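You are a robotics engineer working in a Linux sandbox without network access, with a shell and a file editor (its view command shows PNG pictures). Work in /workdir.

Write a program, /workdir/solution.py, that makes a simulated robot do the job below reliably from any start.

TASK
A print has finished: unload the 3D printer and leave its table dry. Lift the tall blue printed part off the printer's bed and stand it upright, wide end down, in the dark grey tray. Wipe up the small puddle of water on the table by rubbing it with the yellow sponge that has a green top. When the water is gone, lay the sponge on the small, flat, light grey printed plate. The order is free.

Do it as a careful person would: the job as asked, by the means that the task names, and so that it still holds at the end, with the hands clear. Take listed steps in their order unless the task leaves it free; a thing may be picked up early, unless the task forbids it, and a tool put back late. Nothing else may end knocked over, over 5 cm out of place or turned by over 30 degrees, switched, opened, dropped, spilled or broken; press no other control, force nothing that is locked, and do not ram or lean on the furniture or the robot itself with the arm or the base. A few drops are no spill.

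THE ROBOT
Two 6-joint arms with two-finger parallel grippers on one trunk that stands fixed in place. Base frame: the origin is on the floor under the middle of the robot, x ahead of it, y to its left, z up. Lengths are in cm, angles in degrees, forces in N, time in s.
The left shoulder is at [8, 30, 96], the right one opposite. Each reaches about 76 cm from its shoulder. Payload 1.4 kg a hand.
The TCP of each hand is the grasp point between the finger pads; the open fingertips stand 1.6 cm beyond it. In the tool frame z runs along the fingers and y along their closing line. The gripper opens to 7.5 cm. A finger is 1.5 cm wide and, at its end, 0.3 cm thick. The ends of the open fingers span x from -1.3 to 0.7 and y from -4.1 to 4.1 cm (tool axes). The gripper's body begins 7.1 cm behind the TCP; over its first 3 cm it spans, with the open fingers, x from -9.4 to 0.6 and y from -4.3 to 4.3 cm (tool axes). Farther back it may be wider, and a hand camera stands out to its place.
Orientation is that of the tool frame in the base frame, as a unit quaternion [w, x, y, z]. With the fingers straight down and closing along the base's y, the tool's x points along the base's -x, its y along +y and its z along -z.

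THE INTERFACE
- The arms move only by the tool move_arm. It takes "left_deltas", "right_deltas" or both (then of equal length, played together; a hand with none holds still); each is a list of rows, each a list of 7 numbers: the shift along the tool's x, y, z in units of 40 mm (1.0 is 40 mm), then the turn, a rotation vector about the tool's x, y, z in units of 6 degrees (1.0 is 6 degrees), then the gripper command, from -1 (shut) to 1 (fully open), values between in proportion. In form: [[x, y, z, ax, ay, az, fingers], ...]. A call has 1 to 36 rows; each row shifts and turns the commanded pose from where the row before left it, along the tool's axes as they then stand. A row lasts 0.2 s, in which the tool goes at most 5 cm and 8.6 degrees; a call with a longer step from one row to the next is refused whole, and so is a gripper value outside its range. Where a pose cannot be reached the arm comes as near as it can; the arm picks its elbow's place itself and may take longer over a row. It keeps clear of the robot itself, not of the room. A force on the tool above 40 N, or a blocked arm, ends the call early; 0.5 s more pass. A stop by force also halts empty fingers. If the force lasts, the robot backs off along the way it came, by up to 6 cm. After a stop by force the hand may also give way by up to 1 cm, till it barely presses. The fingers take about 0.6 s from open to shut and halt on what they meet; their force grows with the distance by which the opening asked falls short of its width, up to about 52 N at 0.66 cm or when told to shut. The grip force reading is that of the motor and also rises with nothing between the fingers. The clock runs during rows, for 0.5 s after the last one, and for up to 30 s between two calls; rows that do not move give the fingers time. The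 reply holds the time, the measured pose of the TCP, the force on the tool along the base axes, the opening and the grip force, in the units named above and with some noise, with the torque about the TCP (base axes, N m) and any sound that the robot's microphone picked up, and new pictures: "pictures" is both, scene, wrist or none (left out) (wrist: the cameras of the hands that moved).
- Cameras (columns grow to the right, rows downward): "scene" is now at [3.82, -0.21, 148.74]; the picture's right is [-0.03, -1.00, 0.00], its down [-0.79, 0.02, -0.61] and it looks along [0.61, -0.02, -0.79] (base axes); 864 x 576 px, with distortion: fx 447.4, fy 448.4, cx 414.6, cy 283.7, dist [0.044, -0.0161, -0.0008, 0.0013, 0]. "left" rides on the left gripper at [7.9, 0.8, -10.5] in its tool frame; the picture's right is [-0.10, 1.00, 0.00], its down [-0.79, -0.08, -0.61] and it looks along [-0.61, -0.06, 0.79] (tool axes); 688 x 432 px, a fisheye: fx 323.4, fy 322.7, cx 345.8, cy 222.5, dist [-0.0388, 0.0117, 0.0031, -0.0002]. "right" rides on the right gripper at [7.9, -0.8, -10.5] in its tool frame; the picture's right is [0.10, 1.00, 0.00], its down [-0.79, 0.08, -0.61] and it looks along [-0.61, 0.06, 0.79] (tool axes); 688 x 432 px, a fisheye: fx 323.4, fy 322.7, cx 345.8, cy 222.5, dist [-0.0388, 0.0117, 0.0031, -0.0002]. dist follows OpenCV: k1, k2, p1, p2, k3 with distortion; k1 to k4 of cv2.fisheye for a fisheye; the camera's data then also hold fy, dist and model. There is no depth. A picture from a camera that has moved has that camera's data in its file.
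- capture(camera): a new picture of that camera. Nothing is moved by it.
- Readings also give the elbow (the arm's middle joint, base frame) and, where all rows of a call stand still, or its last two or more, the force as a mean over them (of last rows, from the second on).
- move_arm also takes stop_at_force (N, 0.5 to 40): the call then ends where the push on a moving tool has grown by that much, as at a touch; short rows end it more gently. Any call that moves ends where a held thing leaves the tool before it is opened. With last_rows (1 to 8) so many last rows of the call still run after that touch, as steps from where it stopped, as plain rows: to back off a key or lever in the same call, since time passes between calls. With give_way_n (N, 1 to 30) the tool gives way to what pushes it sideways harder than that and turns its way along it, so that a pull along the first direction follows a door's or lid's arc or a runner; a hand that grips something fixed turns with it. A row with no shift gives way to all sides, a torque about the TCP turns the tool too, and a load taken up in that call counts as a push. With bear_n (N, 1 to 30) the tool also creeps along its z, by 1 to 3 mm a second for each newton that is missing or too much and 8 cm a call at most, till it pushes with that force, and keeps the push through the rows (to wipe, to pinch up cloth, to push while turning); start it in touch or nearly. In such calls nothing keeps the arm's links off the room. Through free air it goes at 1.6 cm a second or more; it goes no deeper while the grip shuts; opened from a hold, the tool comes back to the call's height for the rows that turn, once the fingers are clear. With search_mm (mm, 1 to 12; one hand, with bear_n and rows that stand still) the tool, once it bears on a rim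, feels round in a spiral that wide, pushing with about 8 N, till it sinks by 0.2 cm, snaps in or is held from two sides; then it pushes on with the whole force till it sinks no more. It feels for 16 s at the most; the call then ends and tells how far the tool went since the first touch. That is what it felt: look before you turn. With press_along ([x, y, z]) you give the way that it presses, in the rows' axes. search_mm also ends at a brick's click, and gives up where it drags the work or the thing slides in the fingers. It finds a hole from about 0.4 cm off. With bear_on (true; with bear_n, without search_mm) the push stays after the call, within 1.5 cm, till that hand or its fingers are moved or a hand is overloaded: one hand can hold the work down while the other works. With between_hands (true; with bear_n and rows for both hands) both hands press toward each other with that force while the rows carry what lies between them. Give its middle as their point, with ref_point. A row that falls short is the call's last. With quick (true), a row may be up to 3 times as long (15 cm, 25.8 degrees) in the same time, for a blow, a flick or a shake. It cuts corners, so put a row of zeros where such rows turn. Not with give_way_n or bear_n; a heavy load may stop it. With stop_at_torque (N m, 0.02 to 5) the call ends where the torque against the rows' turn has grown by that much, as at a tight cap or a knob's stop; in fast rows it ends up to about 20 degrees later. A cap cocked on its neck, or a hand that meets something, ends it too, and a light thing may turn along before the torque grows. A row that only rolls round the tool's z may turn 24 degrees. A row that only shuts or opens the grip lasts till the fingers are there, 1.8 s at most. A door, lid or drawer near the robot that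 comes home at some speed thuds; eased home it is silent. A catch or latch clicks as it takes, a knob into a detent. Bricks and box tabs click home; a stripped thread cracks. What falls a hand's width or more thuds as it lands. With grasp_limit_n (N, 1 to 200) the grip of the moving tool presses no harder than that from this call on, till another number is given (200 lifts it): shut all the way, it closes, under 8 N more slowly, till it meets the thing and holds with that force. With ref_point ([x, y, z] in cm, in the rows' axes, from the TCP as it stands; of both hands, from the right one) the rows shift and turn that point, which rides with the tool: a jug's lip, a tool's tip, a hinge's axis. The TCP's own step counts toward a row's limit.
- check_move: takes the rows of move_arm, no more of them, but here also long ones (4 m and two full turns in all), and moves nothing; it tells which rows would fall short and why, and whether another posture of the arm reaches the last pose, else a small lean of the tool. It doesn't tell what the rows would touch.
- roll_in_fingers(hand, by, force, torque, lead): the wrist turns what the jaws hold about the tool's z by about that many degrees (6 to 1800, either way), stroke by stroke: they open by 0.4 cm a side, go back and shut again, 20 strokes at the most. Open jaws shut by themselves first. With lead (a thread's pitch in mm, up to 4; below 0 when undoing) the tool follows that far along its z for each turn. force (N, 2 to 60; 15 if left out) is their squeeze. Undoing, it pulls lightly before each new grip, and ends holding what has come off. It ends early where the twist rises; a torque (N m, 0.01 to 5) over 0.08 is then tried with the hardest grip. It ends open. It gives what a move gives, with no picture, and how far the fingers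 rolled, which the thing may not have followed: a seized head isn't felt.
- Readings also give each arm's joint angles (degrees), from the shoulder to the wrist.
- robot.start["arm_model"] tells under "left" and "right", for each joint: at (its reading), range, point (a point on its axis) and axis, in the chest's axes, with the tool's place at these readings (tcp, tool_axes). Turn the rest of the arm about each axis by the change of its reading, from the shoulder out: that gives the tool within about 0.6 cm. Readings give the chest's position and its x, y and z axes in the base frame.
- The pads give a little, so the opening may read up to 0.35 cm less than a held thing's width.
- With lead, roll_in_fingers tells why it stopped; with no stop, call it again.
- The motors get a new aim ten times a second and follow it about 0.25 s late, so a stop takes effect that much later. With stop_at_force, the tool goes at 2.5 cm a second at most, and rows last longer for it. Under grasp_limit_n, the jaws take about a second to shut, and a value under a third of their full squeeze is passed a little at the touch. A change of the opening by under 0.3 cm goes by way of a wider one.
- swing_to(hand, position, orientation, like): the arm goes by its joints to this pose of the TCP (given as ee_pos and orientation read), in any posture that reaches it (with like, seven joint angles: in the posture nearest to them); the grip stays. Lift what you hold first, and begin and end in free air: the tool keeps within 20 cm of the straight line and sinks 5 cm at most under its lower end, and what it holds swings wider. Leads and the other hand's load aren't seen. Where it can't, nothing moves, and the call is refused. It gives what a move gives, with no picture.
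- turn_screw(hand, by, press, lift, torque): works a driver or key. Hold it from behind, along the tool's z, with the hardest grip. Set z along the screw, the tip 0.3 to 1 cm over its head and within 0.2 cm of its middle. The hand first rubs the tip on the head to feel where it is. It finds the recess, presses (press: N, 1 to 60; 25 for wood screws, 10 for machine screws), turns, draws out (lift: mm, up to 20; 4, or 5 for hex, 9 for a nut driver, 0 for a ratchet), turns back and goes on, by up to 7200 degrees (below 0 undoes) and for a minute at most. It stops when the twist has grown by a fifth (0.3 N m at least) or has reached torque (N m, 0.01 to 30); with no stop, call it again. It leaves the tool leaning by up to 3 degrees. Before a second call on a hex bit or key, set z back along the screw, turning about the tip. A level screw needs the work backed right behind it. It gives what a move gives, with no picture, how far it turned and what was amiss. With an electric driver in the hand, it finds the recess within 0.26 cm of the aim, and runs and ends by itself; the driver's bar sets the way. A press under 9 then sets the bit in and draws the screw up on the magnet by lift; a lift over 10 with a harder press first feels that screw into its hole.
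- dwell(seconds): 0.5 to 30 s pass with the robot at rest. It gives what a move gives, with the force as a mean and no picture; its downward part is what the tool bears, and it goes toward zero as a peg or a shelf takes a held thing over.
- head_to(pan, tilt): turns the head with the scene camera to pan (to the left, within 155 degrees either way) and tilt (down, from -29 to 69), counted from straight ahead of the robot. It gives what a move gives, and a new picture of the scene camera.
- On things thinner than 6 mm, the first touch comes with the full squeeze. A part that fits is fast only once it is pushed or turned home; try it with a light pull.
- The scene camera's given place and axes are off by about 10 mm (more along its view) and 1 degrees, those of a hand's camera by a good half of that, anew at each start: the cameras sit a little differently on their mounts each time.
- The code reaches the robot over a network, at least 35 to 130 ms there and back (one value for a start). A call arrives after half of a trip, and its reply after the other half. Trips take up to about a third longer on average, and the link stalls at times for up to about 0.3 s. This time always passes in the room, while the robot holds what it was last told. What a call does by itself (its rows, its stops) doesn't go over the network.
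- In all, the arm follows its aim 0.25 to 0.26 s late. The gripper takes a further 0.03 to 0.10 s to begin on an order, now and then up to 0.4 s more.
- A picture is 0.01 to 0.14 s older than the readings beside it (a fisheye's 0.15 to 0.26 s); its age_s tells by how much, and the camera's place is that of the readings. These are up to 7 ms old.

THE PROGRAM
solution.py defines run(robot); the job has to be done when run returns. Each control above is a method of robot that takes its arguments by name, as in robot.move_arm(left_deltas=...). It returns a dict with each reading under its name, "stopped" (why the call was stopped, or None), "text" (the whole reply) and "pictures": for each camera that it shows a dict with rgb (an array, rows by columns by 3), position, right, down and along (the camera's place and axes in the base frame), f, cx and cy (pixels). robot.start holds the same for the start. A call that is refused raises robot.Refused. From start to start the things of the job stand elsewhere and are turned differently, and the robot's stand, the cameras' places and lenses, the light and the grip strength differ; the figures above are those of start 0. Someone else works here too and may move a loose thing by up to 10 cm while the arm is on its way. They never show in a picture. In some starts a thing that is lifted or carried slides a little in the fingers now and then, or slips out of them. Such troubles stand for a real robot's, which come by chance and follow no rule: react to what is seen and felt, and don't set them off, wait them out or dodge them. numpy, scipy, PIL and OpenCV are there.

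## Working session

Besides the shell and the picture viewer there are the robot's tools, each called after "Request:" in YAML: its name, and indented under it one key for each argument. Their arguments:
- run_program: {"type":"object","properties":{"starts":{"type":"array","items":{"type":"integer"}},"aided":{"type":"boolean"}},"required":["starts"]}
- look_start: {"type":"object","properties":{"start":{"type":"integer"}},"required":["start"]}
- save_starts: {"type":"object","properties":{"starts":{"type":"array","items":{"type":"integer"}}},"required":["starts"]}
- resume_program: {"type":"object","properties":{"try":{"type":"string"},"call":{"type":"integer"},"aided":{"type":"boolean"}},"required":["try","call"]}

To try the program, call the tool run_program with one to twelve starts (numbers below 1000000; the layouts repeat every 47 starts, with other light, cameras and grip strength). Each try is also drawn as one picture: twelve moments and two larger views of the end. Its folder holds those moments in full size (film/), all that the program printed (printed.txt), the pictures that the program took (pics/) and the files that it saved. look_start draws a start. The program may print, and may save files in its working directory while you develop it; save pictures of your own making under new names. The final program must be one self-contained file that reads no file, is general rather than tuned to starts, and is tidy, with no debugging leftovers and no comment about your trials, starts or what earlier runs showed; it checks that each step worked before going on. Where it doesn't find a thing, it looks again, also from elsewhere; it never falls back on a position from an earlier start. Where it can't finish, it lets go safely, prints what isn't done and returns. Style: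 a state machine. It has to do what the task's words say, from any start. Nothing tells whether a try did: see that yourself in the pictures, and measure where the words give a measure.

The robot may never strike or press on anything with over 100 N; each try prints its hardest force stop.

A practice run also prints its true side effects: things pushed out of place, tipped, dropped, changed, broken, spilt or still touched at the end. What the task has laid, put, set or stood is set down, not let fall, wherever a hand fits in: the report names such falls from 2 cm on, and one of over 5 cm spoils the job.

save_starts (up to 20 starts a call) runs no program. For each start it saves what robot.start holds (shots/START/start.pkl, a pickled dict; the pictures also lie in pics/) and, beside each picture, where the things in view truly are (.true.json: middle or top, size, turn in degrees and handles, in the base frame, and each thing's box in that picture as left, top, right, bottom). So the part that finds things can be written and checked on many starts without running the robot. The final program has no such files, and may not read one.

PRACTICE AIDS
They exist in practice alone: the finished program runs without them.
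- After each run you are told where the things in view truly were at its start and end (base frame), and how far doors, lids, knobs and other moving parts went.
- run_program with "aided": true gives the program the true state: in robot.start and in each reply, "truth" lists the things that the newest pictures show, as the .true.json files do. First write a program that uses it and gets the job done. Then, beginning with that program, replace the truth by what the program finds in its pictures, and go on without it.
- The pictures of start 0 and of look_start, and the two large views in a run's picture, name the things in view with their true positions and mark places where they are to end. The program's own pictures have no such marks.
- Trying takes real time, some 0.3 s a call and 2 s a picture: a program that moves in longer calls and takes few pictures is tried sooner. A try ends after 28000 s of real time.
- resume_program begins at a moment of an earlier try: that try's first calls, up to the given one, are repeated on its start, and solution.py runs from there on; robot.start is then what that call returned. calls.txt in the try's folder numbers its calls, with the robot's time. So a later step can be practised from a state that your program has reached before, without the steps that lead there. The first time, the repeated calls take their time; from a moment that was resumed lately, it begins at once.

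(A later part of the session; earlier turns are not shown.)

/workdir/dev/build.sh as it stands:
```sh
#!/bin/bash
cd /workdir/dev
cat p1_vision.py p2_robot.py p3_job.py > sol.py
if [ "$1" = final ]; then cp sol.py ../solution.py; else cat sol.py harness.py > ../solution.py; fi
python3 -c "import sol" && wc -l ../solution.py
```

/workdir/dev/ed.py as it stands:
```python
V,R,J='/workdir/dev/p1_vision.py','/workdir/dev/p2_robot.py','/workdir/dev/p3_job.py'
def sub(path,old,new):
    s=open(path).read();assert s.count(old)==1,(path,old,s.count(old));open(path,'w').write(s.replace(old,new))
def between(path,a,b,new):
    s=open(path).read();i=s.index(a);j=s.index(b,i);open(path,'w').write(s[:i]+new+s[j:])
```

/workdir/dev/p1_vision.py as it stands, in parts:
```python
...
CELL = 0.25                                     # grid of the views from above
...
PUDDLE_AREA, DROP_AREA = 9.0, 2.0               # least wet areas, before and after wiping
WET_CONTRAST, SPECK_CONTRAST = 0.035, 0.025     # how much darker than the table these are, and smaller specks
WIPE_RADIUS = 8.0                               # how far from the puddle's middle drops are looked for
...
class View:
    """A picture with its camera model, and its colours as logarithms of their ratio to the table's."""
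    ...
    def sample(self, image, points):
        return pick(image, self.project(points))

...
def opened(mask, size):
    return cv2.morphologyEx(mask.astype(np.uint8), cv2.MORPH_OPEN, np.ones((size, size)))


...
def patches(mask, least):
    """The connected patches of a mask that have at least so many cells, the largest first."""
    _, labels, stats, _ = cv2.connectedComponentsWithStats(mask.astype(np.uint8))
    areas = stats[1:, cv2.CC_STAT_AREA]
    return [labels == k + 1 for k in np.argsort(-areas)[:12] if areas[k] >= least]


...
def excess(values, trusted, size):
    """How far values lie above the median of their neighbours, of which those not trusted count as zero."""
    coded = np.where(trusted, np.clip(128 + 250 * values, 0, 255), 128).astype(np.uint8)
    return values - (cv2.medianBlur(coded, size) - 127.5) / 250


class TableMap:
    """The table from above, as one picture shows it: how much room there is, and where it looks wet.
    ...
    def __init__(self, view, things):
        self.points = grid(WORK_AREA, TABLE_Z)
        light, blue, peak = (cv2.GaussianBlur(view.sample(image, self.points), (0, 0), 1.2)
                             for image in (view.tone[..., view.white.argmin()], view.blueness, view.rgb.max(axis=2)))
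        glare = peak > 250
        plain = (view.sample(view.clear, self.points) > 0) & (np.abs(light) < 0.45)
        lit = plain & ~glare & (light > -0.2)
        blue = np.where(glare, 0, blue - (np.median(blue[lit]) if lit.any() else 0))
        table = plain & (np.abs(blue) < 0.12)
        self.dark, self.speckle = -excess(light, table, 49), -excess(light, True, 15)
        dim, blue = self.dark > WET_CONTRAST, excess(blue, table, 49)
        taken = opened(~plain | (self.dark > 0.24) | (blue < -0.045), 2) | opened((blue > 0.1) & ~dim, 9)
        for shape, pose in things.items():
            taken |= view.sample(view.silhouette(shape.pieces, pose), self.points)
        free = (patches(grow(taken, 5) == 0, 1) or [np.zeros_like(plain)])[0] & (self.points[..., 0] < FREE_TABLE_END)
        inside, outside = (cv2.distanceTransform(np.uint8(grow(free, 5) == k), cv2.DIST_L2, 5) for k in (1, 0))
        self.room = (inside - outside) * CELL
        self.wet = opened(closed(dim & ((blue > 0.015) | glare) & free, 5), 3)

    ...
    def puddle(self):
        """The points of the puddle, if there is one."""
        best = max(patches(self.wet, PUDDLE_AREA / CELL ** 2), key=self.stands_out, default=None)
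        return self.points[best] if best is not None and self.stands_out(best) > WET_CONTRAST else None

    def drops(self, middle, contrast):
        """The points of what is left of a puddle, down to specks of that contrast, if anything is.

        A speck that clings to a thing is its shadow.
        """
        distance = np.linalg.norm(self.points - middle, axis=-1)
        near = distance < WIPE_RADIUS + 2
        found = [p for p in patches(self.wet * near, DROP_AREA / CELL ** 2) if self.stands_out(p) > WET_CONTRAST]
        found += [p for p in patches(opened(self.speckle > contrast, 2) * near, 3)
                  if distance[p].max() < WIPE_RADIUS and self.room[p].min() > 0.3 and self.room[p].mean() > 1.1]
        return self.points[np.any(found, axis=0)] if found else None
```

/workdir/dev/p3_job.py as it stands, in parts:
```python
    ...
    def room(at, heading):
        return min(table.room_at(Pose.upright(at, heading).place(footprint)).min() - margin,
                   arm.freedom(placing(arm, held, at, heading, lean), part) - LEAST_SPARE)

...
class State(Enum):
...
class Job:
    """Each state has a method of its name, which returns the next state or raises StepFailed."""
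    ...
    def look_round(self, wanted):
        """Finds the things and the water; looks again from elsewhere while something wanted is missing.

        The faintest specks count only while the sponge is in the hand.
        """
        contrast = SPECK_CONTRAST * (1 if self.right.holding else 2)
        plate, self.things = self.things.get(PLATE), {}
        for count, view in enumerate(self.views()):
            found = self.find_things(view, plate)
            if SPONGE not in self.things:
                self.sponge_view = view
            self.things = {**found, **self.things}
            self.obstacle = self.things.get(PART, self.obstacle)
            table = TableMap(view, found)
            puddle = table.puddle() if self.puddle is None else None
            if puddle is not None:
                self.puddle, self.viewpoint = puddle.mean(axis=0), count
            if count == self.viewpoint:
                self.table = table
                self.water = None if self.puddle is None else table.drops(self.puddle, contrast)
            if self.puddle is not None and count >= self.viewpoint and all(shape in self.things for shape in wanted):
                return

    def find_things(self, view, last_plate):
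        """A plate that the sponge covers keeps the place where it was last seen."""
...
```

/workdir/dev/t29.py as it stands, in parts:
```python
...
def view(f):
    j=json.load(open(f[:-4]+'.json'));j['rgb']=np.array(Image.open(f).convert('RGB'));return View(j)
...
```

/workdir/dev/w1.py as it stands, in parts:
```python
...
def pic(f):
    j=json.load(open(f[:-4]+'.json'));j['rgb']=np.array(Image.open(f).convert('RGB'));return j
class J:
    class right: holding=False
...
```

View /workdir/dev/z.jpg

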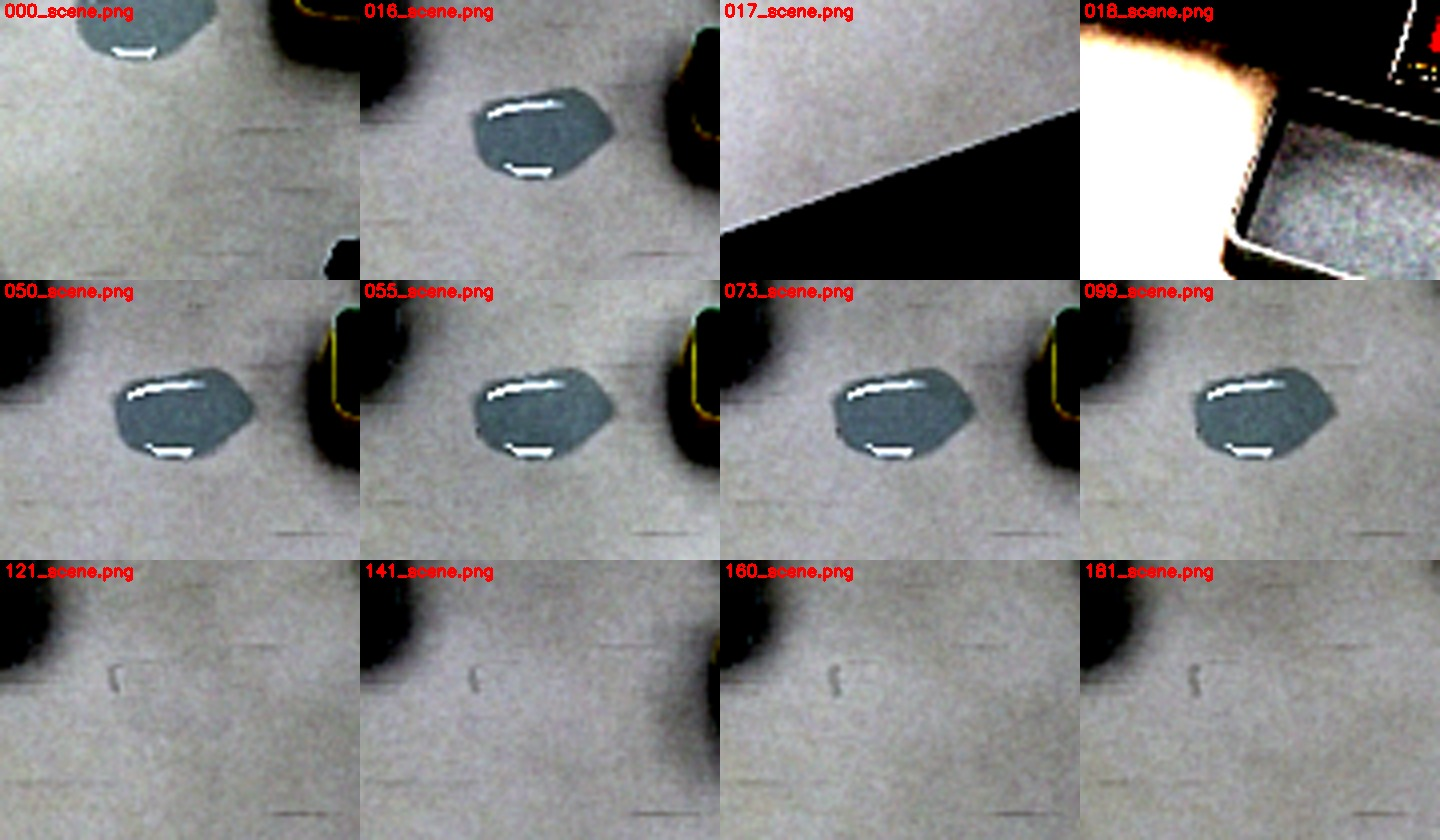

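```bash
cd /workdir/dev; cat w1.py | head -50; grep -n "def excess" -A12 p1_vision.py; grep -n "def opened" -A6 p1_vision.py; grep -n "def patches" -A10 p1_vision.py; sed -n 95,165p ../runs/038_start399979/calls.txt | cut -c1-150
```

```text
"""cache of head pictures: shots and runs (first survey + all later), with things found"""
import sys,glob,json,os,cv2,pickle,numpy as np
from multiprocessing import Pool
from sol import *
from PIL import Image
cv2.setNumThreads(1)
def pic(f):
    j=json.load(open(f[:-4]+'.json'));j['rgb']=np.array(Image.open(f).convert('RGB'));return j
class J:
    class right: holding=False
class FakeRobot:
    def __init__(s,start): s.start=start
def shot(d):
    st=pickle.load(open(d+'/start.pkl','rb'))
    v=View(st['pictures']['scene']);r=FakeRobot(st);arms=Arm(r,'left'),Arm(r,'right');Head(r,arms).hide_arms(v)
    th=Job.find_things(J,v,None)
    return dict(key=os.path.basename(d),file=d+'/pics/000_scene.png',clear=np.packbits(v.clear),things={s.name:(p.at,p.axes) for s,p in th.items()},kind='shot')
def runpic(f):
    v=View(pic(f));th=Job.find_things(J,v,None)
    return dict(key=f.split('/')[3]+':'+os.path.basename(f)[:3],file=f,clear=np.packbits(v.clear),things={s.name:(p.at,p.axes) for s,p in th.items()},kind='run')
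SH={s.name:s for s in (PART,SPONGE,TRAY,PLATE)}
def load(e):
    v=View(pic(e['file']));v.clear=np.unpackbits(e['clear']).reshape(v.clear.shape).copy()
    return v,{SH[k]:Pose(*p) for k,p in e['things'].items()}
if __name__=='__main__':
    ds=sorted(glob.glob('/workdir/shots/*'))
    fs=[]
    for d in sorted(glob.glob('/workdir/runs/*')):
        if int(os.path.basename(d)[:3])<12: continue
        p=[f for f in sorted(glob.glob(d+'/pics/*scene.png')) if not os.path.basename(f).startswith('000')]
        if len(p)>1: fs+=[p[0],p[-1]]
    with Pool() as P: out=P.map(shot,ds)+P.map(runpic,fs)
    pickle.dump(out,open('w1.pkl','wb'));print(len(out))
588:def excess(values, trusted, size):
589-    """How far values lie above the median of their neighbours, of which those not trusted count as zero."""
590-    coded = np.where(trusted, np.clip(128 + 250 * values, 0, 255), 128).astype(np.uint8)
591-    return values - (cv2.medianBlur(coded, size) - 127.5) / 250
592-
593-
594-class TableMap:
595-    """The table from above, as one picture shows it: how much room there is, and where it looks wet.
596-
597-    Water is darker and bluer than the table and, unlike a shadow, has a sharp rim. Glare spoils the hue
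598-    and the picture's brightest channel, so darkness is read from its dimmest one.
599-    """
600-
352:def opened(mask, size):
353-    return cv2.morphologyEx(mask.astype(np.uint8), cv2.MORPH_OPEN, np.ones((size, size)))
354-
355-
356-def closed(mask, size):
357-    return cv2.morphologyEx(mask.astype(np.uint8), cv2.MORPH_CLOSE, np.ones((size, size)))
358-
369:def patches(mask, least):
370-    """The connected patches of a mask that have at least so many cells, the largest first."""
371-    _, labels, stats, _ = cv2.connectedComponentsWithStats(mask.astype(np.uint8))
372-    areas = stats[1:, cv2.CC_STAT_AREA]
373-    return [labels == k + 1 for k in np.argsort(-areas)[:12] if areas[k] >= least]
374-
375-
376-# ---------------------------------------------------------------- finding things
377-
378-def edge_offsets(view, colour, pixels, outward, search):
379-    """How far outward of each pixel the colour ends, and whether it clearly does so there."""
95 159.1 s move_arm
96 160.2 s move_arm
97 162.2 s move_arm
98 163.0 s move_arm
99 164.1 s head_to
100 167.1 s move_arm
101 167.9 s move_arm
102 169.2 s move_arm
103 170.0 s move_arm
104 170.8 s move_arm
105 171.5 s move_arm
106 172.3 s move_arm
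107 173.1 s move_arm
108 173.8 s move_arm
109 174.6 s move_arm
110 175.3 s move_arm
111 176.1 s move_arm
112 178.8 s move_arm
113 180.3 s move_arm
114 181.7 s move_arm
115 182.9 s move_arm
116 186.0 s move_arm
117 187.1 s head_to
118 190.8 s move_arm
119 191.5 s move_arm
120 194.1 s move_arm
121 194.9 s move_arm
122 196.2 s move_arm
123 196.9 s move_arm
124 197.7 s move_arm
125 198.6 s move_arm
126 199.4 s move_arm
127 200.6 s move_arm
128 206.3 s move_arm
129 207.7 s move_arm
130 208.4 s move_arm
131 209.7 s move_arm
132 211.2 s move_arm
133 212.0 s move_arm
134 213.2 s head_to
135 216.1 s move_arm
136 216.8 s move_arm
137 218.9 s move_arm
138 219.6 s move_arm
139 221.0 s move_arm
140 221.8 s move_arm
141 222.5 s move_arm
142 223.3 s move_arm
143 224.0 s move_arm
144 224.8 s move_arm
145 225.6 s move_arm
146 226.3 s move_arm
147 227.1 s move_arm
148 229.3 s move_arm
149 230.9 s move_arm
150 232.3 s move_arm
151 233.2 s move_arm
152 237.2 s move_arm
153 238.2 s head_to
```

```bash
cd /workdir/dev; grep head_to ../runs/038_start399979/calls.txt; wc -l ../runs/038_start399979/calls.txt; ls ../runs/038_start399979/pics/*.png | xargs -n1 basename | tr '\n' ' '; cat > w20.py <<'EOF'
from w1 import *
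d='/workdir/runs/038_start399979/pics/'
v=View(pic(d+'016_scene.png'));T0=TableMap(v,Job.find_things(J,v,None));w=T0.puddle();m=w.mean(0);print(m,len(w)*CELL**2)
for n in ('121','141','160','181'):
    v=View(pic(d+n+'_scene.png'));T=TableMap(v,Job.find_things(J,v,None))
    dist=np.linalg.norm(T.points-m,axis=-1);near=dist<5
    s=np.where(near,T.speckle,0);i=np.unravel_index(s.argmax(),s.shape);print(n,s.max().round(3),T.points[i],T.room[i],(s>0.025).sum(),(s>0.018).sum(),T.drops(m,0.025) is not None)
    print(np.round(T.speckle[i[0]-4:i[0]+5,i[1]-3:i[1]+4]*1000).astype(int))
EOF
python3 w20.py
```

```text
13 18.0 s head_to
14 20.3 s head_to
15 22.8 s head_to
40 66.8 s head_to
44 75.0 s head_to
59 95.2 s head_to
80 129.8 s head_to
99 164.1 s head_to
117 187.1 s head_to
134 213.2 s head_to
153 238.2 s head_to
153 ../runs/038_start399979/calls.txt
000_left.png 000_right.png 000_scene.png 003_left.png 006_left.png 009_right.png 012_right.png 016_scene.png 017_scene.png 018_scene.png 022_left.png 024_left.png 028_left.png 030_left.png 034_left.png 039_left.png 043_left.png 049_left.png 050_scene.png 054_left.png 055_scene.png 073_scene.png 077_right.png 082_right.png 093_right.png 098_right.png 099_scene.png 120_right.png 121_scene.png 141_scene.png 143_right.png 145_right.png 155_right.png 159_right.png 160_scene.png 162_right.png 181_scene.png [ 59.96420455 -21.08125     90.        ] 27.5
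121 0.015 [ 60.75 -17.5   90.  ] 4.943024 0 0 False
[[  1   0   0  -1  -1  -4  -5]
 [ -1  -1   1   4   4  -2  -6]
 [ -1  -1   4   9  10   2  -6]
 [  0   0   5  12  13   0  -9]
 [  2   0   4  15  14   1  -9]
 [  1  -1   2  14  14   2  -8]
 [  0  -3   5  12  13   2  -7]
 [ -1  -3   5  12  11   0  -7]
 [  0   4   7  10   7  -3 -12]]
141 0.029 [ 60.5  -17.25  90.  ] 4.846124 4 11 False
[[ -5  -6  -6   0   2   4   4]
 [ -5  -3   0   6   5   3   1]
 [ -3   4  10  15   9   2  -2]
 [  1  10  23  24  14   3  -3]
 [  4  14  25  29  17   4  -3]
 [  5  15  26  26  14   1  -6]
 [  6  15  25  25  14   0  -7]
 [  5  13  22  22  11  -2  -8]
 [  1   8  19  17   7  -4 -14]]
160 0.027 [ 60.5  -17.25  90.  ] 4.894574 8 14 True
[[ -2   0   3   4   1  -2  -3]
 [ -1   5  12  13   7   0  -4]
 [ -1   9  20  21  13   4  -2]
 [ -2  11  24  26  17   6  -1]
 [ -3  11  26  27  17   6   0]
 [ -1  13  26  27  16   4  -1]
 [  1  14  26  26  13   1  -3]
 [  3  16  26  23  10  -2  -7]
 [  6  18  25  19   1 -10 -13]]
181 0.032 [ 60.75 -17.25  90.  ] 4.743799 11 25 True
[[ -5   2  12  16  11   3  -2]
 [ -2   8  20  24  16   5  -2]
 [  1  13  27  29  18   5  -2]
 [  3  16  30  31  19   5  -2]
 [  5  17  30  32  19   4  -7]
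 [  6  17  30  31  18   0  -8]
 [  3  19  31  26  13  -1  -8]
 [  6  18  27  24  11  -2  -8]
 [  8  19  25  19   7  -4 -12]]
```

```bash
cd /workdir/dev; cat > w21.py <<'EOF'
"""darkest speck within the first puddle's outline, in the pictures after wiping"""
from w1 import *
def one(d):
    fs=[f for f in sorted(glob.glob(d+'/pics/*scene.png')) if not os.path.basename(f).startswith('000')]
    if len(fs)<4: return None
    v=View(pic(fs[0]));T0=TableMap(v,Job.find_things(J,v,None));w=T0.puddle()
    if w is None: return None
    m=w.mean(0);foot=cdist(T0.points.reshape(-1,3)[:,:2],w[::3,:2]).min(1).reshape(T0.room.shape)<0.8
    out=[]
    for f in fs[1:]:
        p=pic(f)
        if np.abs(np.array(p['along'])-np.array(pic(fs[0])['along'])).max()>0.01: continue
        v=View(p);T=TableMap(v,{})
        if (T.wet*foot).sum()*CELL**2>8: continue
        if (T.room[foot]<0).mean()>0.3: continue
        s=cv2.erode(T.speckle,np.ones((2,2)))
        ring=(np.linalg.norm(T.points-m,axis=-1)<12)&(T.room>2)&~foot
        out.append((os.path.basename(f)[:3],round(float(s[foot&(T.room>0.8)].max())*1000),round(float(np.std(T.speckle[ring]))*1000,1)))
    return os.path.basename(d),out
if __name__=='__main__':
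    ds=[d for d in sorted(glob.glob('/workdir/runs/*')) if os.path.basename(d)[:3] in('023','032','038','021','020','018','033','034','035')]
    with Pool() as P:
        for r in P.map(one,ds):
            if r: print(*r)
EOF
python3 w21.py
```

```text
018_start40 [('100', 12, 5.6), ('122', 10, 5.2)]
018_start41 [('127', 11, 5.3), ('148', 9, 5.3)]
018_start42 [('115', 11, 4.9), ('135', 9, 4.9)]
018_start43 [('116', 10, 4.2), ('141', 8, 4.3)]
018_start44 [('103', 11, 4.3), ('123', 10, 4.2)]
018_start45 [('103', 13, 4.3), ('124', 10, 4.3)]
018_start46 [('107', 13, 5.7), ('127', 10, 5.7)]
020_start47 [('137', 12, 9.5), ('146', 8, 9.3), ('166', 9, 4.4)]
020_start48 [('147', 9, 4.4), ('153', 11, 4.7), ('171', 12, 4.0)]
020_start53 [('152', 14, 8.7), ('157', 9, 8.6), ('176', 14, 5.8)]
020_start54 [('143', 7, 11.0), ('152', 9, 11.0), ('174', 7, 4.3)]
021_start55 [('109', 49, 4.8), ('133', 58, 4.6)]
021_start56 [('123', 10, 6.1), ('145', 9, 5.6)]
021_start57 [('117', 12, 4.0), ('142', 10, 4.0), ('162', 8, 4.0), ('171', 7, 4.1), ('195', 7, 4.2)]
021_start59 [('124', 9, 4.5), ('152', 8, 4.6)]
021_start60 [('107', 12, 9.5), ('129', 13, 5.4)]
023_start126803 [('105', 12, 5.1), ('125', 9, 4.9)]
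023_start132381 [('105', 21, 5.5), ('124', 32, 5.4)]
023_start22809 [('120', 11, 4.4), ('140', 8, 4.5)]
023_start236614 [('115', 12, 5.0), ('134', 8, 5.0)]
023_start256075 [('121', 12, 4.8), ('147', 7, 4.6)]
023_start355011 [('120', 14, 5.7), ('141', 9, 5.3)]
023_start406060 [('115', 41, 21.8), ('137', 41, 5.6), ('156', 54, 21.4), ('177', 37, 5.4), ('195', 53, 20.7), ('216', 41, 5.6), ('233', 51, 18.7), ('254', 46, 5.5), ('271', 64, 19.2), ('292', 47, 5.3), ('310', 53, 17.1), ('330', 44, 5.3)]
023_start489463 [('090', 10, 11.7), ('110', 9, 5.1)]
023_start644957 [('103', 13, 5.9), ('124', 11, 5.5)]
023_start658831 [('106', 10, 4.3), ('131', 10, 4.3)]
023_start774174 []
023_start832709 [('120', 12, 6.4), ('141', 15, 6.2)]
032_start132381 [('107', 13, 5.6), ('126', 10, 5.4)]
032_start3065 [('119', 8, 3.9), ('138', 6, 3.7)]
032_start3072 [('113', 13, 5.5), ('134', 11, 5.8)]
032_start406060 [('113', 10, 20.5), ('135', 10, 5.2)]
032_start489463 [('104', 10, 11.8), ('123', 7, 5.1)]
032_start774174 [('112', 8, 4.3), ('136', 6, 4.3)]
033_start21 [('119', 24, 5.4), ('145', 7, 5.2)]
033_start3 [('128', 21, 14.4), ('156', 10, 5.1)]
033_start40 [('117', 53, 6.3), ('138', 8, 6.0), ('158', 10, 5.3)]
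033_start8 [('118', 30, 6.4), ('139', 12, 6.3), ('160', 14, 6.2)]
035_start21 [('139', 13, 5.3), ('150', 10, 5.4), ('161', 11, 5.3), ('191', 13, 5.6), ('231', 12, 5.4), ('248', 16, 5.9), ('265', 14, 5.5), ('299', 11, 5.5), ('330', 10, 5.7), ('363', 10, 5.8), ('400', 13, 5.4), ('429', 18, 5.6), ('461', 14, 5.4), ('494', 10, 5.0), ('525', 13, 5.6), ('552', 13, 5.8)]
035_start3 [('151', 9, 13.7), ('178', 14, 4.8)]
035_start40 [('075', 14, 5.8), ('102', 11, 5.2), ('140', 11, 5.0), ('144', 12, 4.7), ('161', 11, 5.1)]
035_start8 []
038_start132204 [('106', 11, 5.7), ('129', 9, 5.1)]
038_start281213 [('116', 12, 4.7), ('140', 13, 4.8)]
038_start337830 [('127', 17, 6.2), ('154', 12, 6.2)]
038_start371162 [('110', 11, 13.0), ('129', 9, 5.7)]
038_start382409 [('113', 9, 5.3), ('134', 9, 5.4)]
038_start385049 [('105', 10, 5.1), ('124', 8, 5.0)]
038_start399979 [('121', 14, 5.3), ('141', 25, 5.6), ('160', 26, 5.2), ('181', 30, 5.5)]
038_start483055 [('104', 11, 4.0), ('128', 8, 4.0)]
038_start703206 []
038_start81278 [('106', 10, 5.0), ('129', 9, 4.6)]
038_start830253 [('106', 9, 4.3), ('127', 8, 4.4)]
038_start830377 [('106', 10, 6.0), ('131', 8, 4.5)]
```

```bash
cd /workdir/dev; grep -n "class View" -A75 p1_vision.py | sed -n 1,80p; cat > w22.py <<'EOF'
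"""darkest speck within the first puddle's outline, in the pictures after wiping: channel variants"""
from w1 import *
def one(d):
    fs=[f for f in sorted(glob.glob(d+'/pics/*scene.png')) if not os.path.basename(f).startswith('000')]
    if len(fs)<4: return None
    v=View(pic(fs[0]));T0=TableMap(v,Job.find_things(J,v,None));w=T0.puddle()
    if w is None: return None
    m=w.mean(0);foot=cdist(T0.points.reshape(-1,3)[:,:2],w[::3,:2]).min(1).reshape(T0.room.shape)<0.8
    out=[]
    for f in fs[1:]:
        p=pic(f)
        if np.abs(np.array(p['along'])-np.array(pic(fs[0])['along'])).max()>0.01: continue
        v=View(p);T=TableMap(v,{})
        if (T.wet*foot).sum()*CELL**2>8: continue
        if (T.room[foot]<0).mean()>0.3: continue
        r=[]
        for im,sg,n in ((v.tone[...,v.white.argmin()],1.2,15),(v.tone.mean(2),1.2,15),(v.tone.mean(2),1.0,9)):
            light=cv2.GaussianBlur(v.sample(im,T.points),(0,0),sg);s=cv2.erode(-excess(light,True,n),np.ones((2,2)))
            r.append(round(float(s[foot&(T.room>0.8)].max())*1000))
        out.append((os.path.basename(f)[:3],*r))
    return os.path.basename(d),out[:5]
if __name__=='__main__':
    ds=[d for d in sorted(glob.glob('/workdir/runs/*')) if os.path.basename(d)[:3] in('023','032','038','021','020','018','033','034','035')]
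    with Pool() as P:
        for r in P.map(one,ds):
            if r: print(r[0][:3],r[0][9:],' '.join('%s:%d/%d/%d'%o for o in r[1]))
EOF
python3 w22.py
```

```text
242:class View:
243-    """A picture with its camera model, and its colours as logarithms of their ratio to the table's."""
244-
245-    def __init__(self, picture, correction=NO_STEP):
246-        self.rgb = cv2.GaussianBlur(np.asarray(picture["rgb"], np.float32), (0, 0), 0.7)
247-        axes = Rotation.from_matrix(np.column_stack([picture[k] for k in ("right", "down", "along")]))
248-        self.given = Pose(np.asarray(picture["position"], float), axes.as_matrix())
249-        self.pose = self.given @ correction
250-        self.focal = np.array([picture["f"], picture.get("fy", picture["f"])])
251-        self.centre = np.array([picture["cx"], picture["cy"]])
252-        self.dist = np.asarray(picture.get("dist", np.zeros(5)), float)
253-        self.fisheye = picture.get("model") == "fisheye"
254-        rows, columns = np.indices(self.rgb.shape[:2])
255-        radius = np.hypot(columns - self.centre[0], rows - self.centre[1]) / self.focal[0]
256-        self.clear = ((radius < 1.0) | (not self.fisheye)).astype(np.uint8)
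257-        self.balance()
258-
259-    def balance(self, covered=None):
260-        """Takes the table's colour from what is in sight of it, leaving out a place that a thing covers."""
261-        points = grid((36, 66, -45, 45), TABLE_Z, 1.0)
262-        bare = self.sample(self.clear, points) > 0
263-        if covered is not None:
264-            bare &= np.linalg.norm(points - covered, axis=-1) > 10
265-        table = self.sample(self.rgb, points)[bare]
266-        sees_table = len(table) > 100
267-        self.white = light_colour(table if sees_table else self.rgb[self.clear > 0])
268-        self.balanced = self.rgb * np.float32(TABLE_TINT * self.white[0] / self.white if sees_table else 1)
269-        self.tone = np.log((self.rgb + 4) / (self.white + 4)).astype(np.float32)
270-        self.lightness = self.tone.mean(axis=2)
271-        self.blueness = self.tone[..., 2] - self.tone[..., 0]
272-
273-    def bend(self, angle):
274-        return np.polyval(np.r_[self.dist[3::-1], 1.0], angle ** 2)
275-
276-    def project(self, points):
277-        local = self.pose.local(points)
278-        xy, z = local[..., :2], local[..., 2:]
279-        if self.fisheye:
280-            r = np.linalg.norm(xy, axis=-1, keepdims=True) + 1e-9
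281-            angle = np.minimum(np.arctan2(r, z), 1.5)
282-            return xy / r * angle * self.bend(angle) * self.focal + self.centre
283-        k1, k2, p1, p2, k3 = self.dist
284-        xy = xy / np.maximum(z, 1e-3)
285-        r2 = np.minimum((xy ** 2).sum(axis=-1, keepdims=True), 2.5)
286-        skew = 2 * xy.prod(axis=-1, keepdims=True) * [p1, p2] + (r2 + 2 * xy ** 2) * [p2, p1]
287-        return (xy * np.polyval([k3, k2, k1, 1], r2) + skew) * self.focal + self.centre
288-
289-    def ray(self, pixel):
290-        xy = (np.asarray(pixel, float) - self.centre) / self.focal
291-        if self.fisheye:
292-            angle = r = np.linalg.norm(xy) + 1e-9
293-            for _ in range(8):
294-                angle = r / self.bend(angle)
295-            return self.pose.axes @ np.r_[xy / r * np.sin(angle), np.cos(angle)]
296-        xy = cv2.undistortPoints(xy.reshape(1, 1, 2), np.eye(3), self.dist).ravel()
297-        return self.pose.axes @ unit(np.r_[xy, 1.0])
298-
299-    def on_level(self, pixel, z):
300-        ray = self.ray(pixel)
301-        return self.pose.at + ray * (z - self.pose.at[2]) / min(ray[2], -1e-3)
302-
303-    def sample(self, image, points):
304-        return pick(image, self.project(points))
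305-
306-    def outline(self, pieces, pose, spacing=0.4):
307-        """For each piece: points along its outline as seen from here, and the way on from each."""
308-        outlines = []
309-        for piece in pieces:
310-            rays = pose.place(piece) - self.pose.at
311-            facing = rays @ swing(UP, unit(unit(rays).mean(axis=0)))
312-            hull = cv2.convexHull((1000 * facing[:, :2] / facing[:, 2:]).astype(np.float32), returnPoints=False)
313-            corners = piece[np.r_[hull.ravel(), hull[0]]]
314-            way = np.r_[0, np.cumsum(np.linalg.norm(np.diff(corners, axis=0), axis=1))]
315-            steps = np.arange(0, way[-1] - 0.05, spacing)
316-            outlines.append([np.column_stack([np.interp(steps + ahead, way, c) for c in corners.T])
317-                             for ahead in (0, 0.05)])
018 40 100:12/12/8 122:10/8/5
018 41 127:11/10/8 148:9/9/6
018 42 115:11/9/7 135:9/8/5
018 43 116:10/9/6 141:8/8/6
018 44 103:11/10/5 123:10/8/4
018 45 103:13/10/7 124:10/8/4
018 46 107:13/11/9 127:10/9/7
020 47 137:12/10/5 146:8/7/5 166:9/8/5
020 48 147:9/9/8 153:11/14/9 171:12/10/9
020 53 152:14/10/9 157:9/8/7 176:14/10/8
020 54 143:7/7/5 152:9/7/8 174:7/6/4
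021 55 109:49/47/33 133:58/59/41
021 56 123:10/10/7 145:9/8/7
021 57 117:12/10/5 142:10/10/6 162:8/7/3 171:7/5/3 195:7/8/4
021 59 124:9/8/5 152:8/6/6
021 60 107:12/7/7 129:13/9/9
023 126803 105:12/11/7 125:9/7/5
023 132381 105:21/20/19 124:32/31/25
023 22809 120:11/9/5 140:8/6/3
023 236614 115:12/10/7 134:8/7/4
023 256075 121:12/11/8 147:7/6/4
023 355011 120:14/11/9 141:9/8/7
023 406060 115:41/47/44 137:41/45/44 156:54/53/48 177:37/38/35 195:53/56/55
023 489463 090:10/9/6 110:9/7/7
023 644957 103:13/12/8 124:11/8/7
023 658831 106:10/8/6 131:10/8/5
023 774174 
023 832709 120:12/7/6 141:15/11/9
032 132381 107:13/12/8 126:10/10/6
032 3065 119:8/5/4 138:6/4/3
032 3072 113:13/12/10 134:11/11/7
032 406060 113:10/10/6 135:10/10/11
032 489463 104:10/8/7 123:7/6/5
032 774174 112:8/6/5 136:6/4/3
033 21 119:24/22/13 145:7/7/5
033 3 128:21/18/11 156:10/8/5
033 40 117:53/61/55 138:8/8/6 158:10/8/5
033 8 118:30/24/18 139:12/12/9 160:14/14/12
035 21 139:13/12/9 150:10/10/6 161:11/11/8 191:13/14/7 231:12/9/9
035 3 151:9/8/6 178:14/11/5
035 40 075:14/12/8 102:11/8/5 140:11/9/6 144:12/9/5 161:11/9/4
035 8 
038 132204 106:11/9/6 129:9/7/5
038 281213 116:12/11/7 140:13/9/5
038 337830 127:17/11/9 154:12/10/9
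038 371162 110:11/11/10 129:9/7/7
038 382409 113:9/10/8 134:9/8/7
038 385049 105:10/10/7 124:8/7/6
038 399979 121:14/12/16 141:25/27/25 160:26/28/31 181:30/27/26
038 483055 104:11/10/6 128:8/7/4
038 703206 
038 81278 106:10/9/7 129:9/7/5
038 830253 106:9/6/6 127:8/7/3
038 830377 106:10/8/6 131:8/7/4
```

```bash
cd /workdir/dev; python3 - <<'EOF'
from ed import *
sub(V,"""        light, blue, peak = (cv2.GaussianBlur(view.sample(image, self.points), (0, 0), 1.2)
                             for image in (view.tone[..., view.white.argmin()], view.blueness, view.rgb.max(axis=2)))
""","""        images = view.tone[..., view.white.argmin()], view.lightness, view.blueness, view.rgb.max(axis=2)
        light, grey, blue, peak = (cv2.GaussianBlur(view.sample(image, self.points), (0, 0), 1.1) for image in images)
""".replace("1.1","1.2"))
sub(V,"-excess(light, True, 15)","-excess(grey, True, 15)")
EOF
./build.sh; cat > w23.py <<'EOF'
"""drops() on the pictures after wiping, for several contrasts"""
from w1 import *
CS=(0.014,0.016,0.018,0.02,0.025,0.036)
def one(d):
    fs=[f for f in sorted(glob.glob(d+'/pics/*scene.png')) if not os.path.basename(f).startswith('000')]
    if len(fs)<4: return None
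    v=View(pic(fs[0]));T0=TableMap(v,Job.find_things(J,v,None));w=T0.puddle()
    if w is None: return None
    m=w.mean(0);foot=cdist(T0.points.reshape(-1,3)[:,:2],w[::3,:2]).min(1).reshape(T0.room.shape)<0.8
    out=[]
    for f in fs[1:]:
        p=pic(f)
        if np.abs(np.array(p['along'])-np.array(pic(fs[0])['along'])).max()>0.01: continue
        v=View(p);T=TableMap(v,{})
        if (T.wet*foot).sum()*CELL**2>8: continue
        if (T.room[foot]<0).mean()>0.3: continue
        r=''
        for c in CS:
            q=T.drops(m,c);r+='.' if q is None else ('I' if cdist(q,w).min()<0.8 else 'o')
        out.append((os.path.basename(f)[:3],r))
    return os.path.basename(d),out[:5]
if __name__=='__main__':
    ds=[d for d in sorted(glob.glob('/workdir/runs/*')) if int(os.path.basename(d)[:3])>=15]
    with Pool() as P:
        R=[r for r in P.map(one,ds) if r]
    print(sum(len(r[1]) for r in R))
    for r in R:
        if any(o[1]!='.'*len(CS) for o in r[1]): print(r[0][:3],r[0][9:],' '.join('%s:%s'%o for o in r[1]))
EOF
python3 w23.py
```

```text
1583 ../solution.py
203
015 20 116:o..... 137:......
015 31 107:o..... 129:......
016 20 141:o..... 161:......
016 4 341:IIIIII 372:IIIIII 394:IIIIII 408:IIIIII 434:IIIIII
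017 38 113:...... 120:...... 141:o.....
018 41 127:oooo.. 148:ooo...
019 48 127:oo.... 148:.o....
019 50 124:...... 148:oooo..
020 48 147:o..... 153:...... 171:o.....
020 53 152:...... 157:o..... 176:o.....
021 55 109:IIIIII 133:IIIIII
021 56 123:.oo... 145:oo....
021 60 107:oo.... 129:oo....
023 132381 105:IIII.. 124:IIIII.
023 406060 115:IIIIII 137:IIIIII 156:IIIIII 177:IIIIII 195:IIIIII
023 489463 090:.o.... 110:......
023 832709 120:o..... 141:oo....
024 406060 109:I...oo 131:...... 152:....oo 174:...... 192:.....o
031 132381 105:III... 124:III...
031 406060 111:.....o 133:......
031 489463 103:...... 124:o.....
032 406060 113:.....o 135:......
033 21 119:IIII.. 145:......
033 3 128:III... 156:......
033 40 117:IIIIII 138:...... 158:......
033 8 118:IIII.. 139:oo.... 160:I.....
035 21 139:...... 150:...... 161:...... 191:o..... 231:......
037 8 121:I..... 143:o.....
038 337830 127:oo.... 154:o..o..
038 371162 110:...... 129:o.....
038 399979 121:...... 141:IIIII. 160:IIIII. 181:IIIII.
```

```bash
cd /workdir/dev; python3 - <<'EOF'
from ed import *
sub(V,"WET_CONTRAST, SPECK_CONTRAST = 0.035, 0.025 ","WET_CONTRAST, SPECK_CONTRAST = 0.035, 0.015 ")
sub(V,"""        found += [p for p in patches(opened(self.speckle > contrast, 2) * near, 3)
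                  if distance[p].max() < WIPE_RADIUS and self.room[p].min() > 0.3 and self.room[p].mean() > 1.1]
        return self.points[np.any(found, axis=0)] if found else None""",
"""        specks = [p for p in patches(opened(self.speckle > contrast, 2) * near, 3)
                  if distance[p].max() < WIPE_RADIUS and self.room[p].min() > 0.3 and self.room[p].mean() > 1.1]
        return self.points[np.any(drops or specks, axis=0)] if drops or specks else None""")
sub(V,"        found = [p for p in patches(self.wet * near,","        drops = [p for p in patches(self.wet * near,")
sub(J,"""        The faintest specks count only while the sponge is in the hand.
        \"\"\"
        contrast = SPECK_CONTRAST * (1 if self.right.holding else 2)
""","""        The faintest specks count only while the sponge is in the hand; those that outlast the wipes are grain.
        \"\"\"
        contrast = SPECK_CONTRAST * ((1.0 if self.right.holding else 1.5) + 0.2 * self.visits[State.WIPE])
""")
EOF
./build.sh; python3 w23.py | head -50 | tail -12
```

```text
1583 ../solution.py
031 406060 111:.....o 133:......
031 489463 103:...... 124:o.....
032 406060 113:.....o 135:......
033 21 119:IIII.. 145:......
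033 3 128:III... 156:......
033 40 117:IIIIII 138:...... 158:......
033 8 118:IIII.. 139:oo.... 160:I.....
035 21 139:...... 150:...... 161:...... 191:o..... 231:......
037 8 121:I..... 143:o.....
038 337830 127:oo.... 154:o..o..
038 371162 110:...... 129:o.....
038 399979 121:...... 141:IIIII. 160:IIIII. 181:IIIII.
```

Request:
run_program:
  starts: [703206,399979,371162,3]

```text
start 703206: the program ran to its end; ended at 183 s after 110 calls; force stops 0; side effects: none; picture: runs/041_start703206/film.png
truly, at the start (base frame, cm): blue printed part middle [81.0, 23.9, 105.8], turned -90.0 degrees; finished parts tray middle [63.3, 7.2, 91.4], turned -2.0 degrees; sponge middle [47.7, -33.2, 91.6]; grey printed plate middle [42.9, -16.4, 90.7], turned 68.0 degrees; hex key middle [65.0, 34.0, 90.2], turned -78.0 degrees; pliers middle [47.2, 59.9, 90.8], turned -90.0 degrees; scrap tub middle [68.0, -37.0, 93.5], turned -90.0 degrees; printed test cube middle [68.5, 51.0, 91.0], turned 21.0 degrees
truly, at the end (base frame, cm): blue printed part middle [62.5, 7.6, 97.3], turned -147.0 degrees; finished parts tray middle [63.3, 7.2, 91.4], turned -2.0 degrees; sponge middle [42.9, -16.8, 93.0]; grey printed plate middle [42.9, -16.4, 90.7], turned 68.0 degrees; pliers middle [47.2, 59.9, 90.8], turned -90.0 degrees
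truly, parts that move: print bed slides from 0 (shut) to 170 (open) mm: 170 at the start, 170 to 170 on the way, 170 at the end; head cable chain slides from 0 (shut) to 55 (open) mm: 0 at the start, 0 to 0 on the way, 0 at the end; print key slides from 0 (shut) to 3 (open) mm: -0 at the start, -0 to -0 on the way, -0 at the end; heat key slides from 0 (shut) to 3 (open) mm: -0 at the start, -0 to -0 on the way, -0 at the end; bed key slides from 0 (shut) to 3 (open) mm: -0 at the start, -0 to -0 on the way, -0 at the end; printer gantry slides from 0 (shut) to 168 (open) mm: 0 at the start, 0 to 0.1 on the way, 0.1 at the end; printer power switch turns from -14 (shut) to 14 (open) degrees: 14 at the start, 14 to 14 on the way, 14 at the end; bed cable chain slides from 0 (shut) to 85 (open) mm: 85 at the start, 85 to 85 on the way, 85 at the end
part-ok sponge-ok 
The job is done.

start 399979: the program ran to its end; ended at 224 s after 142 calls; force stops 0; side effects: none; picture: runs/041_start399979/film.png
truly, at the start (base frame, cm): blue printed part middle [81.0, 23.9, 105.8], turned -90.0 degrees; finished parts tray middle [66.3, -2.9, 91.4], turned 88.0 degrees; sponge middle [57.0, -31.5, 91.6]; grey printed plate middle [41.9, -5.2, 90.7], turned 26.0 degrees; hex key middle [65.0, 34.0, 90.2], turned -78.0 degrees; pliers middle [47.2, 59.9, 90.8], turned -90.0 degrees; scrap tub middle [68.0, -37.0, 93.5], turned -90.0 degrees; printed test cube middle [68.5, 51.0, 91.0], turned 21.0 degrees
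truly, at the end (base frame, cm): blue printed part middle [66.4, -2.9, 97.3], turned -105.0 degrees; finished parts tray middle [66.3, -2.9, 91.4], turned 88.0 degrees; sponge middle [41.7, -4.7, 93.0]; grey printed plate middle [42.0, -5.2, 90.7], turned 26.0 degrees; pliers middle [47.2, 59.9, 90.8], turned -90.0 degrees
truly, parts that move: print bed slides from 0 (shut) to 170 (open) mm: 170 at the start, 170 to 170 on the way, 170 at the end; head cable chain slides from 0 (shut) to 55 (open) mm: 0 at the start, 0 to 0 on the way, 0 at the end; printer gantry slides from 0 (shut) to 168 (open) mm: 0 at the start, 0 to 0.1 on the way, 0.1 at the end; print key slides from 0 (shut) to 3 (open) mm: -0 at the start, -0 to -0 on the way, -0 at the end; heat key slides from 0 (shut) to 3 (open) mm: -0 at the start, -0 to -0 on the way, -0 at the end; bed cable chain slides from 0 (shut) to 85 (open) mm: 85 at the start, 85 to 85 on the way, 85 at the end; bed key slides from 0 (shut) to 3 (open) mm: -0 at the start, -0 to -0 on the way, -0 at the end; printer power switch turns from -14 (shut) to 14 (open) degrees: 14 at the start, 14 to 14 on the way, 14 at the end
part-ok GRASP_SPONGE CHECK_WATER WIPE CHECK_WATER WIPE CHECK_WATER LAY_SPONGE SURVEY 
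The job is done.

start 371162: the program ran to its end; ended at 182 s after 108 calls; force stops 0; side effects: none; picture: runs/041_start371162/film.png
truly, at the start (base frame, cm): blue printed part middle [81.0, 23.9, 105.8], turned -90.0 degrees; finished parts tray middle [65.2, 1.6, 91.4], turned 103.0 degrees; sponge middle [56.8, -45.2, 91.6]; grey printed plate middle [51.0, -5.2, 90.7], turned -86.0 degrees; hex key middle [65.0, 34.0, 90.2], turned -78.0 degrees; pliers middle [47.2, 59.9, 90.8], turned -90.0 degrees; scrap tub middle [68.0, -37.0, 93.5], turned -90.0 degrees; printed test cube middle [68.5, 51.0, 91.0], turned 21.0 degrees
truly, at the end (base frame, cm): blue printed part middle [65.2, 6.0, 97.3], turned -141.0 degrees; finished parts tray middle [65.2, 1.6, 91.4], turned 103.0 degrees; sponge middle [51.1, -5.1, 93.0]; grey printed plate middle [51.0, -5.2, 90.7], turned -87.0 degrees; pliers middle [47.2, 59.9, 90.8], turned -90.0 degrees
truly, parts that move: print bed slides from 0 (shut) to 170 (open) mm: 170 at the start, 170 to 170 on the way, 170 at the end; head cable chain slides from 0 (shut) to 55 (open) mm: 0 at the start, 0 to 0 on the way, 0 at the end; printer gantry slides from 0 (shut) to 168 (open) mm: 0 at the start, 0 to 0.1 on the way, 0.1 at the end; print key slides from 0 (shut) to 3 (open) mm: -0 at the start, -0 to -0 on the way, -0 at the end; heat key slides from 0 (shut) to 3 (open) mm: -0 at the start, -0 to -0 on the way, -0 at the end; bed key slides from 0 (shut) to 3 (open) mm: -0 at the start, -0 to -0 on the way, -0 at the end; bed cable chain slides from 0 (shut) to 85 (open) mm: 85 at the start, 85 to 85 on the way, 85 at the end; printer power switch turns from -14 (shut) to 14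 (open) degrees: 14 at the start, 14 to 14 on the way, 14 at the end
part-ok sponge-ok 
The job is done.

start 3: the program ran to its end; ended at 199 s after 115 calls; force stops 0; side effects: none; picture: runs/041_start3/film.png
truly, at the start (base frame, cm): blue printed part middle [81.0, 23.9, 105.8], turned -90.0 degrees; finished parts tray middle [65.2, 1.6, 91.4], turned 103.0 degrees; sponge middle [56.8, -45.2, 91.6]; grey printed plate middle [51.0, -5.2, 90.7], turned -86.0 degrees; hex key middle [65.0, 34.0, 90.2], turned -78.0 degrees; pliers middle [47.2, 59.9, 90.8], turned -90.0 degrees; scrap tub middle [68.0, -37.0, 93.5], turned -90.0 degrees; printed test cube middle [68.5, 51.0, 91.0], turned 21.0 degrees
truly, at the end (base frame, cm): blue printed part middle [65.4, 2.2, 97.3], turned -98.0 degrees; finished parts tray middle [65.2, 1.6, 91.4], turned 103.0 degrees; sponge middle [50.8, -5.0, 93.0]; grey printed plate middle [51.0, -5.2, 90.7], turned -86.0 degrees; pliers middle [47.2, 59.9, 90.8], turned -90.0 degrees
truly, parts that move: print bed slides from 0 (shut) to 170 (open) mm: 170 at the start, 170 to 170 on the way, 170 at the end; head cable chain slides from 0 (shut) to 55 (open) mm: 0 at the start, 0 to 0 on the way, 0 at the end; print key slides from 0 (shut) to 3 (open) mm: -0 at the start, -0 to -0 on the way, -0 at the end; heat key slides from 0 (shut) to 3 (open) mm: -0 at the start, -0 to -0 on the way, -0 at the end; printer gantry slides from 0 (shut) to 168 (open) mm: 0 at the start, 0 to 0.1 on the way, 0.1 at the end; bed key slides from 0 (shut) to 3 (open) mm: -0 at the start, -0 to -0 on the way, -0 at the end; printer power switch turns from -14 (shut) to 14 (open) degrees: 14 at the start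, 14 to 14 on the way, 14 at the end; bed cable chain slides from 0 (shut) to 85 (open) mm: 85 at the start, 85 to 85 on the way, 85 at the end
part-ok sponge-ok 
The job is done.
```

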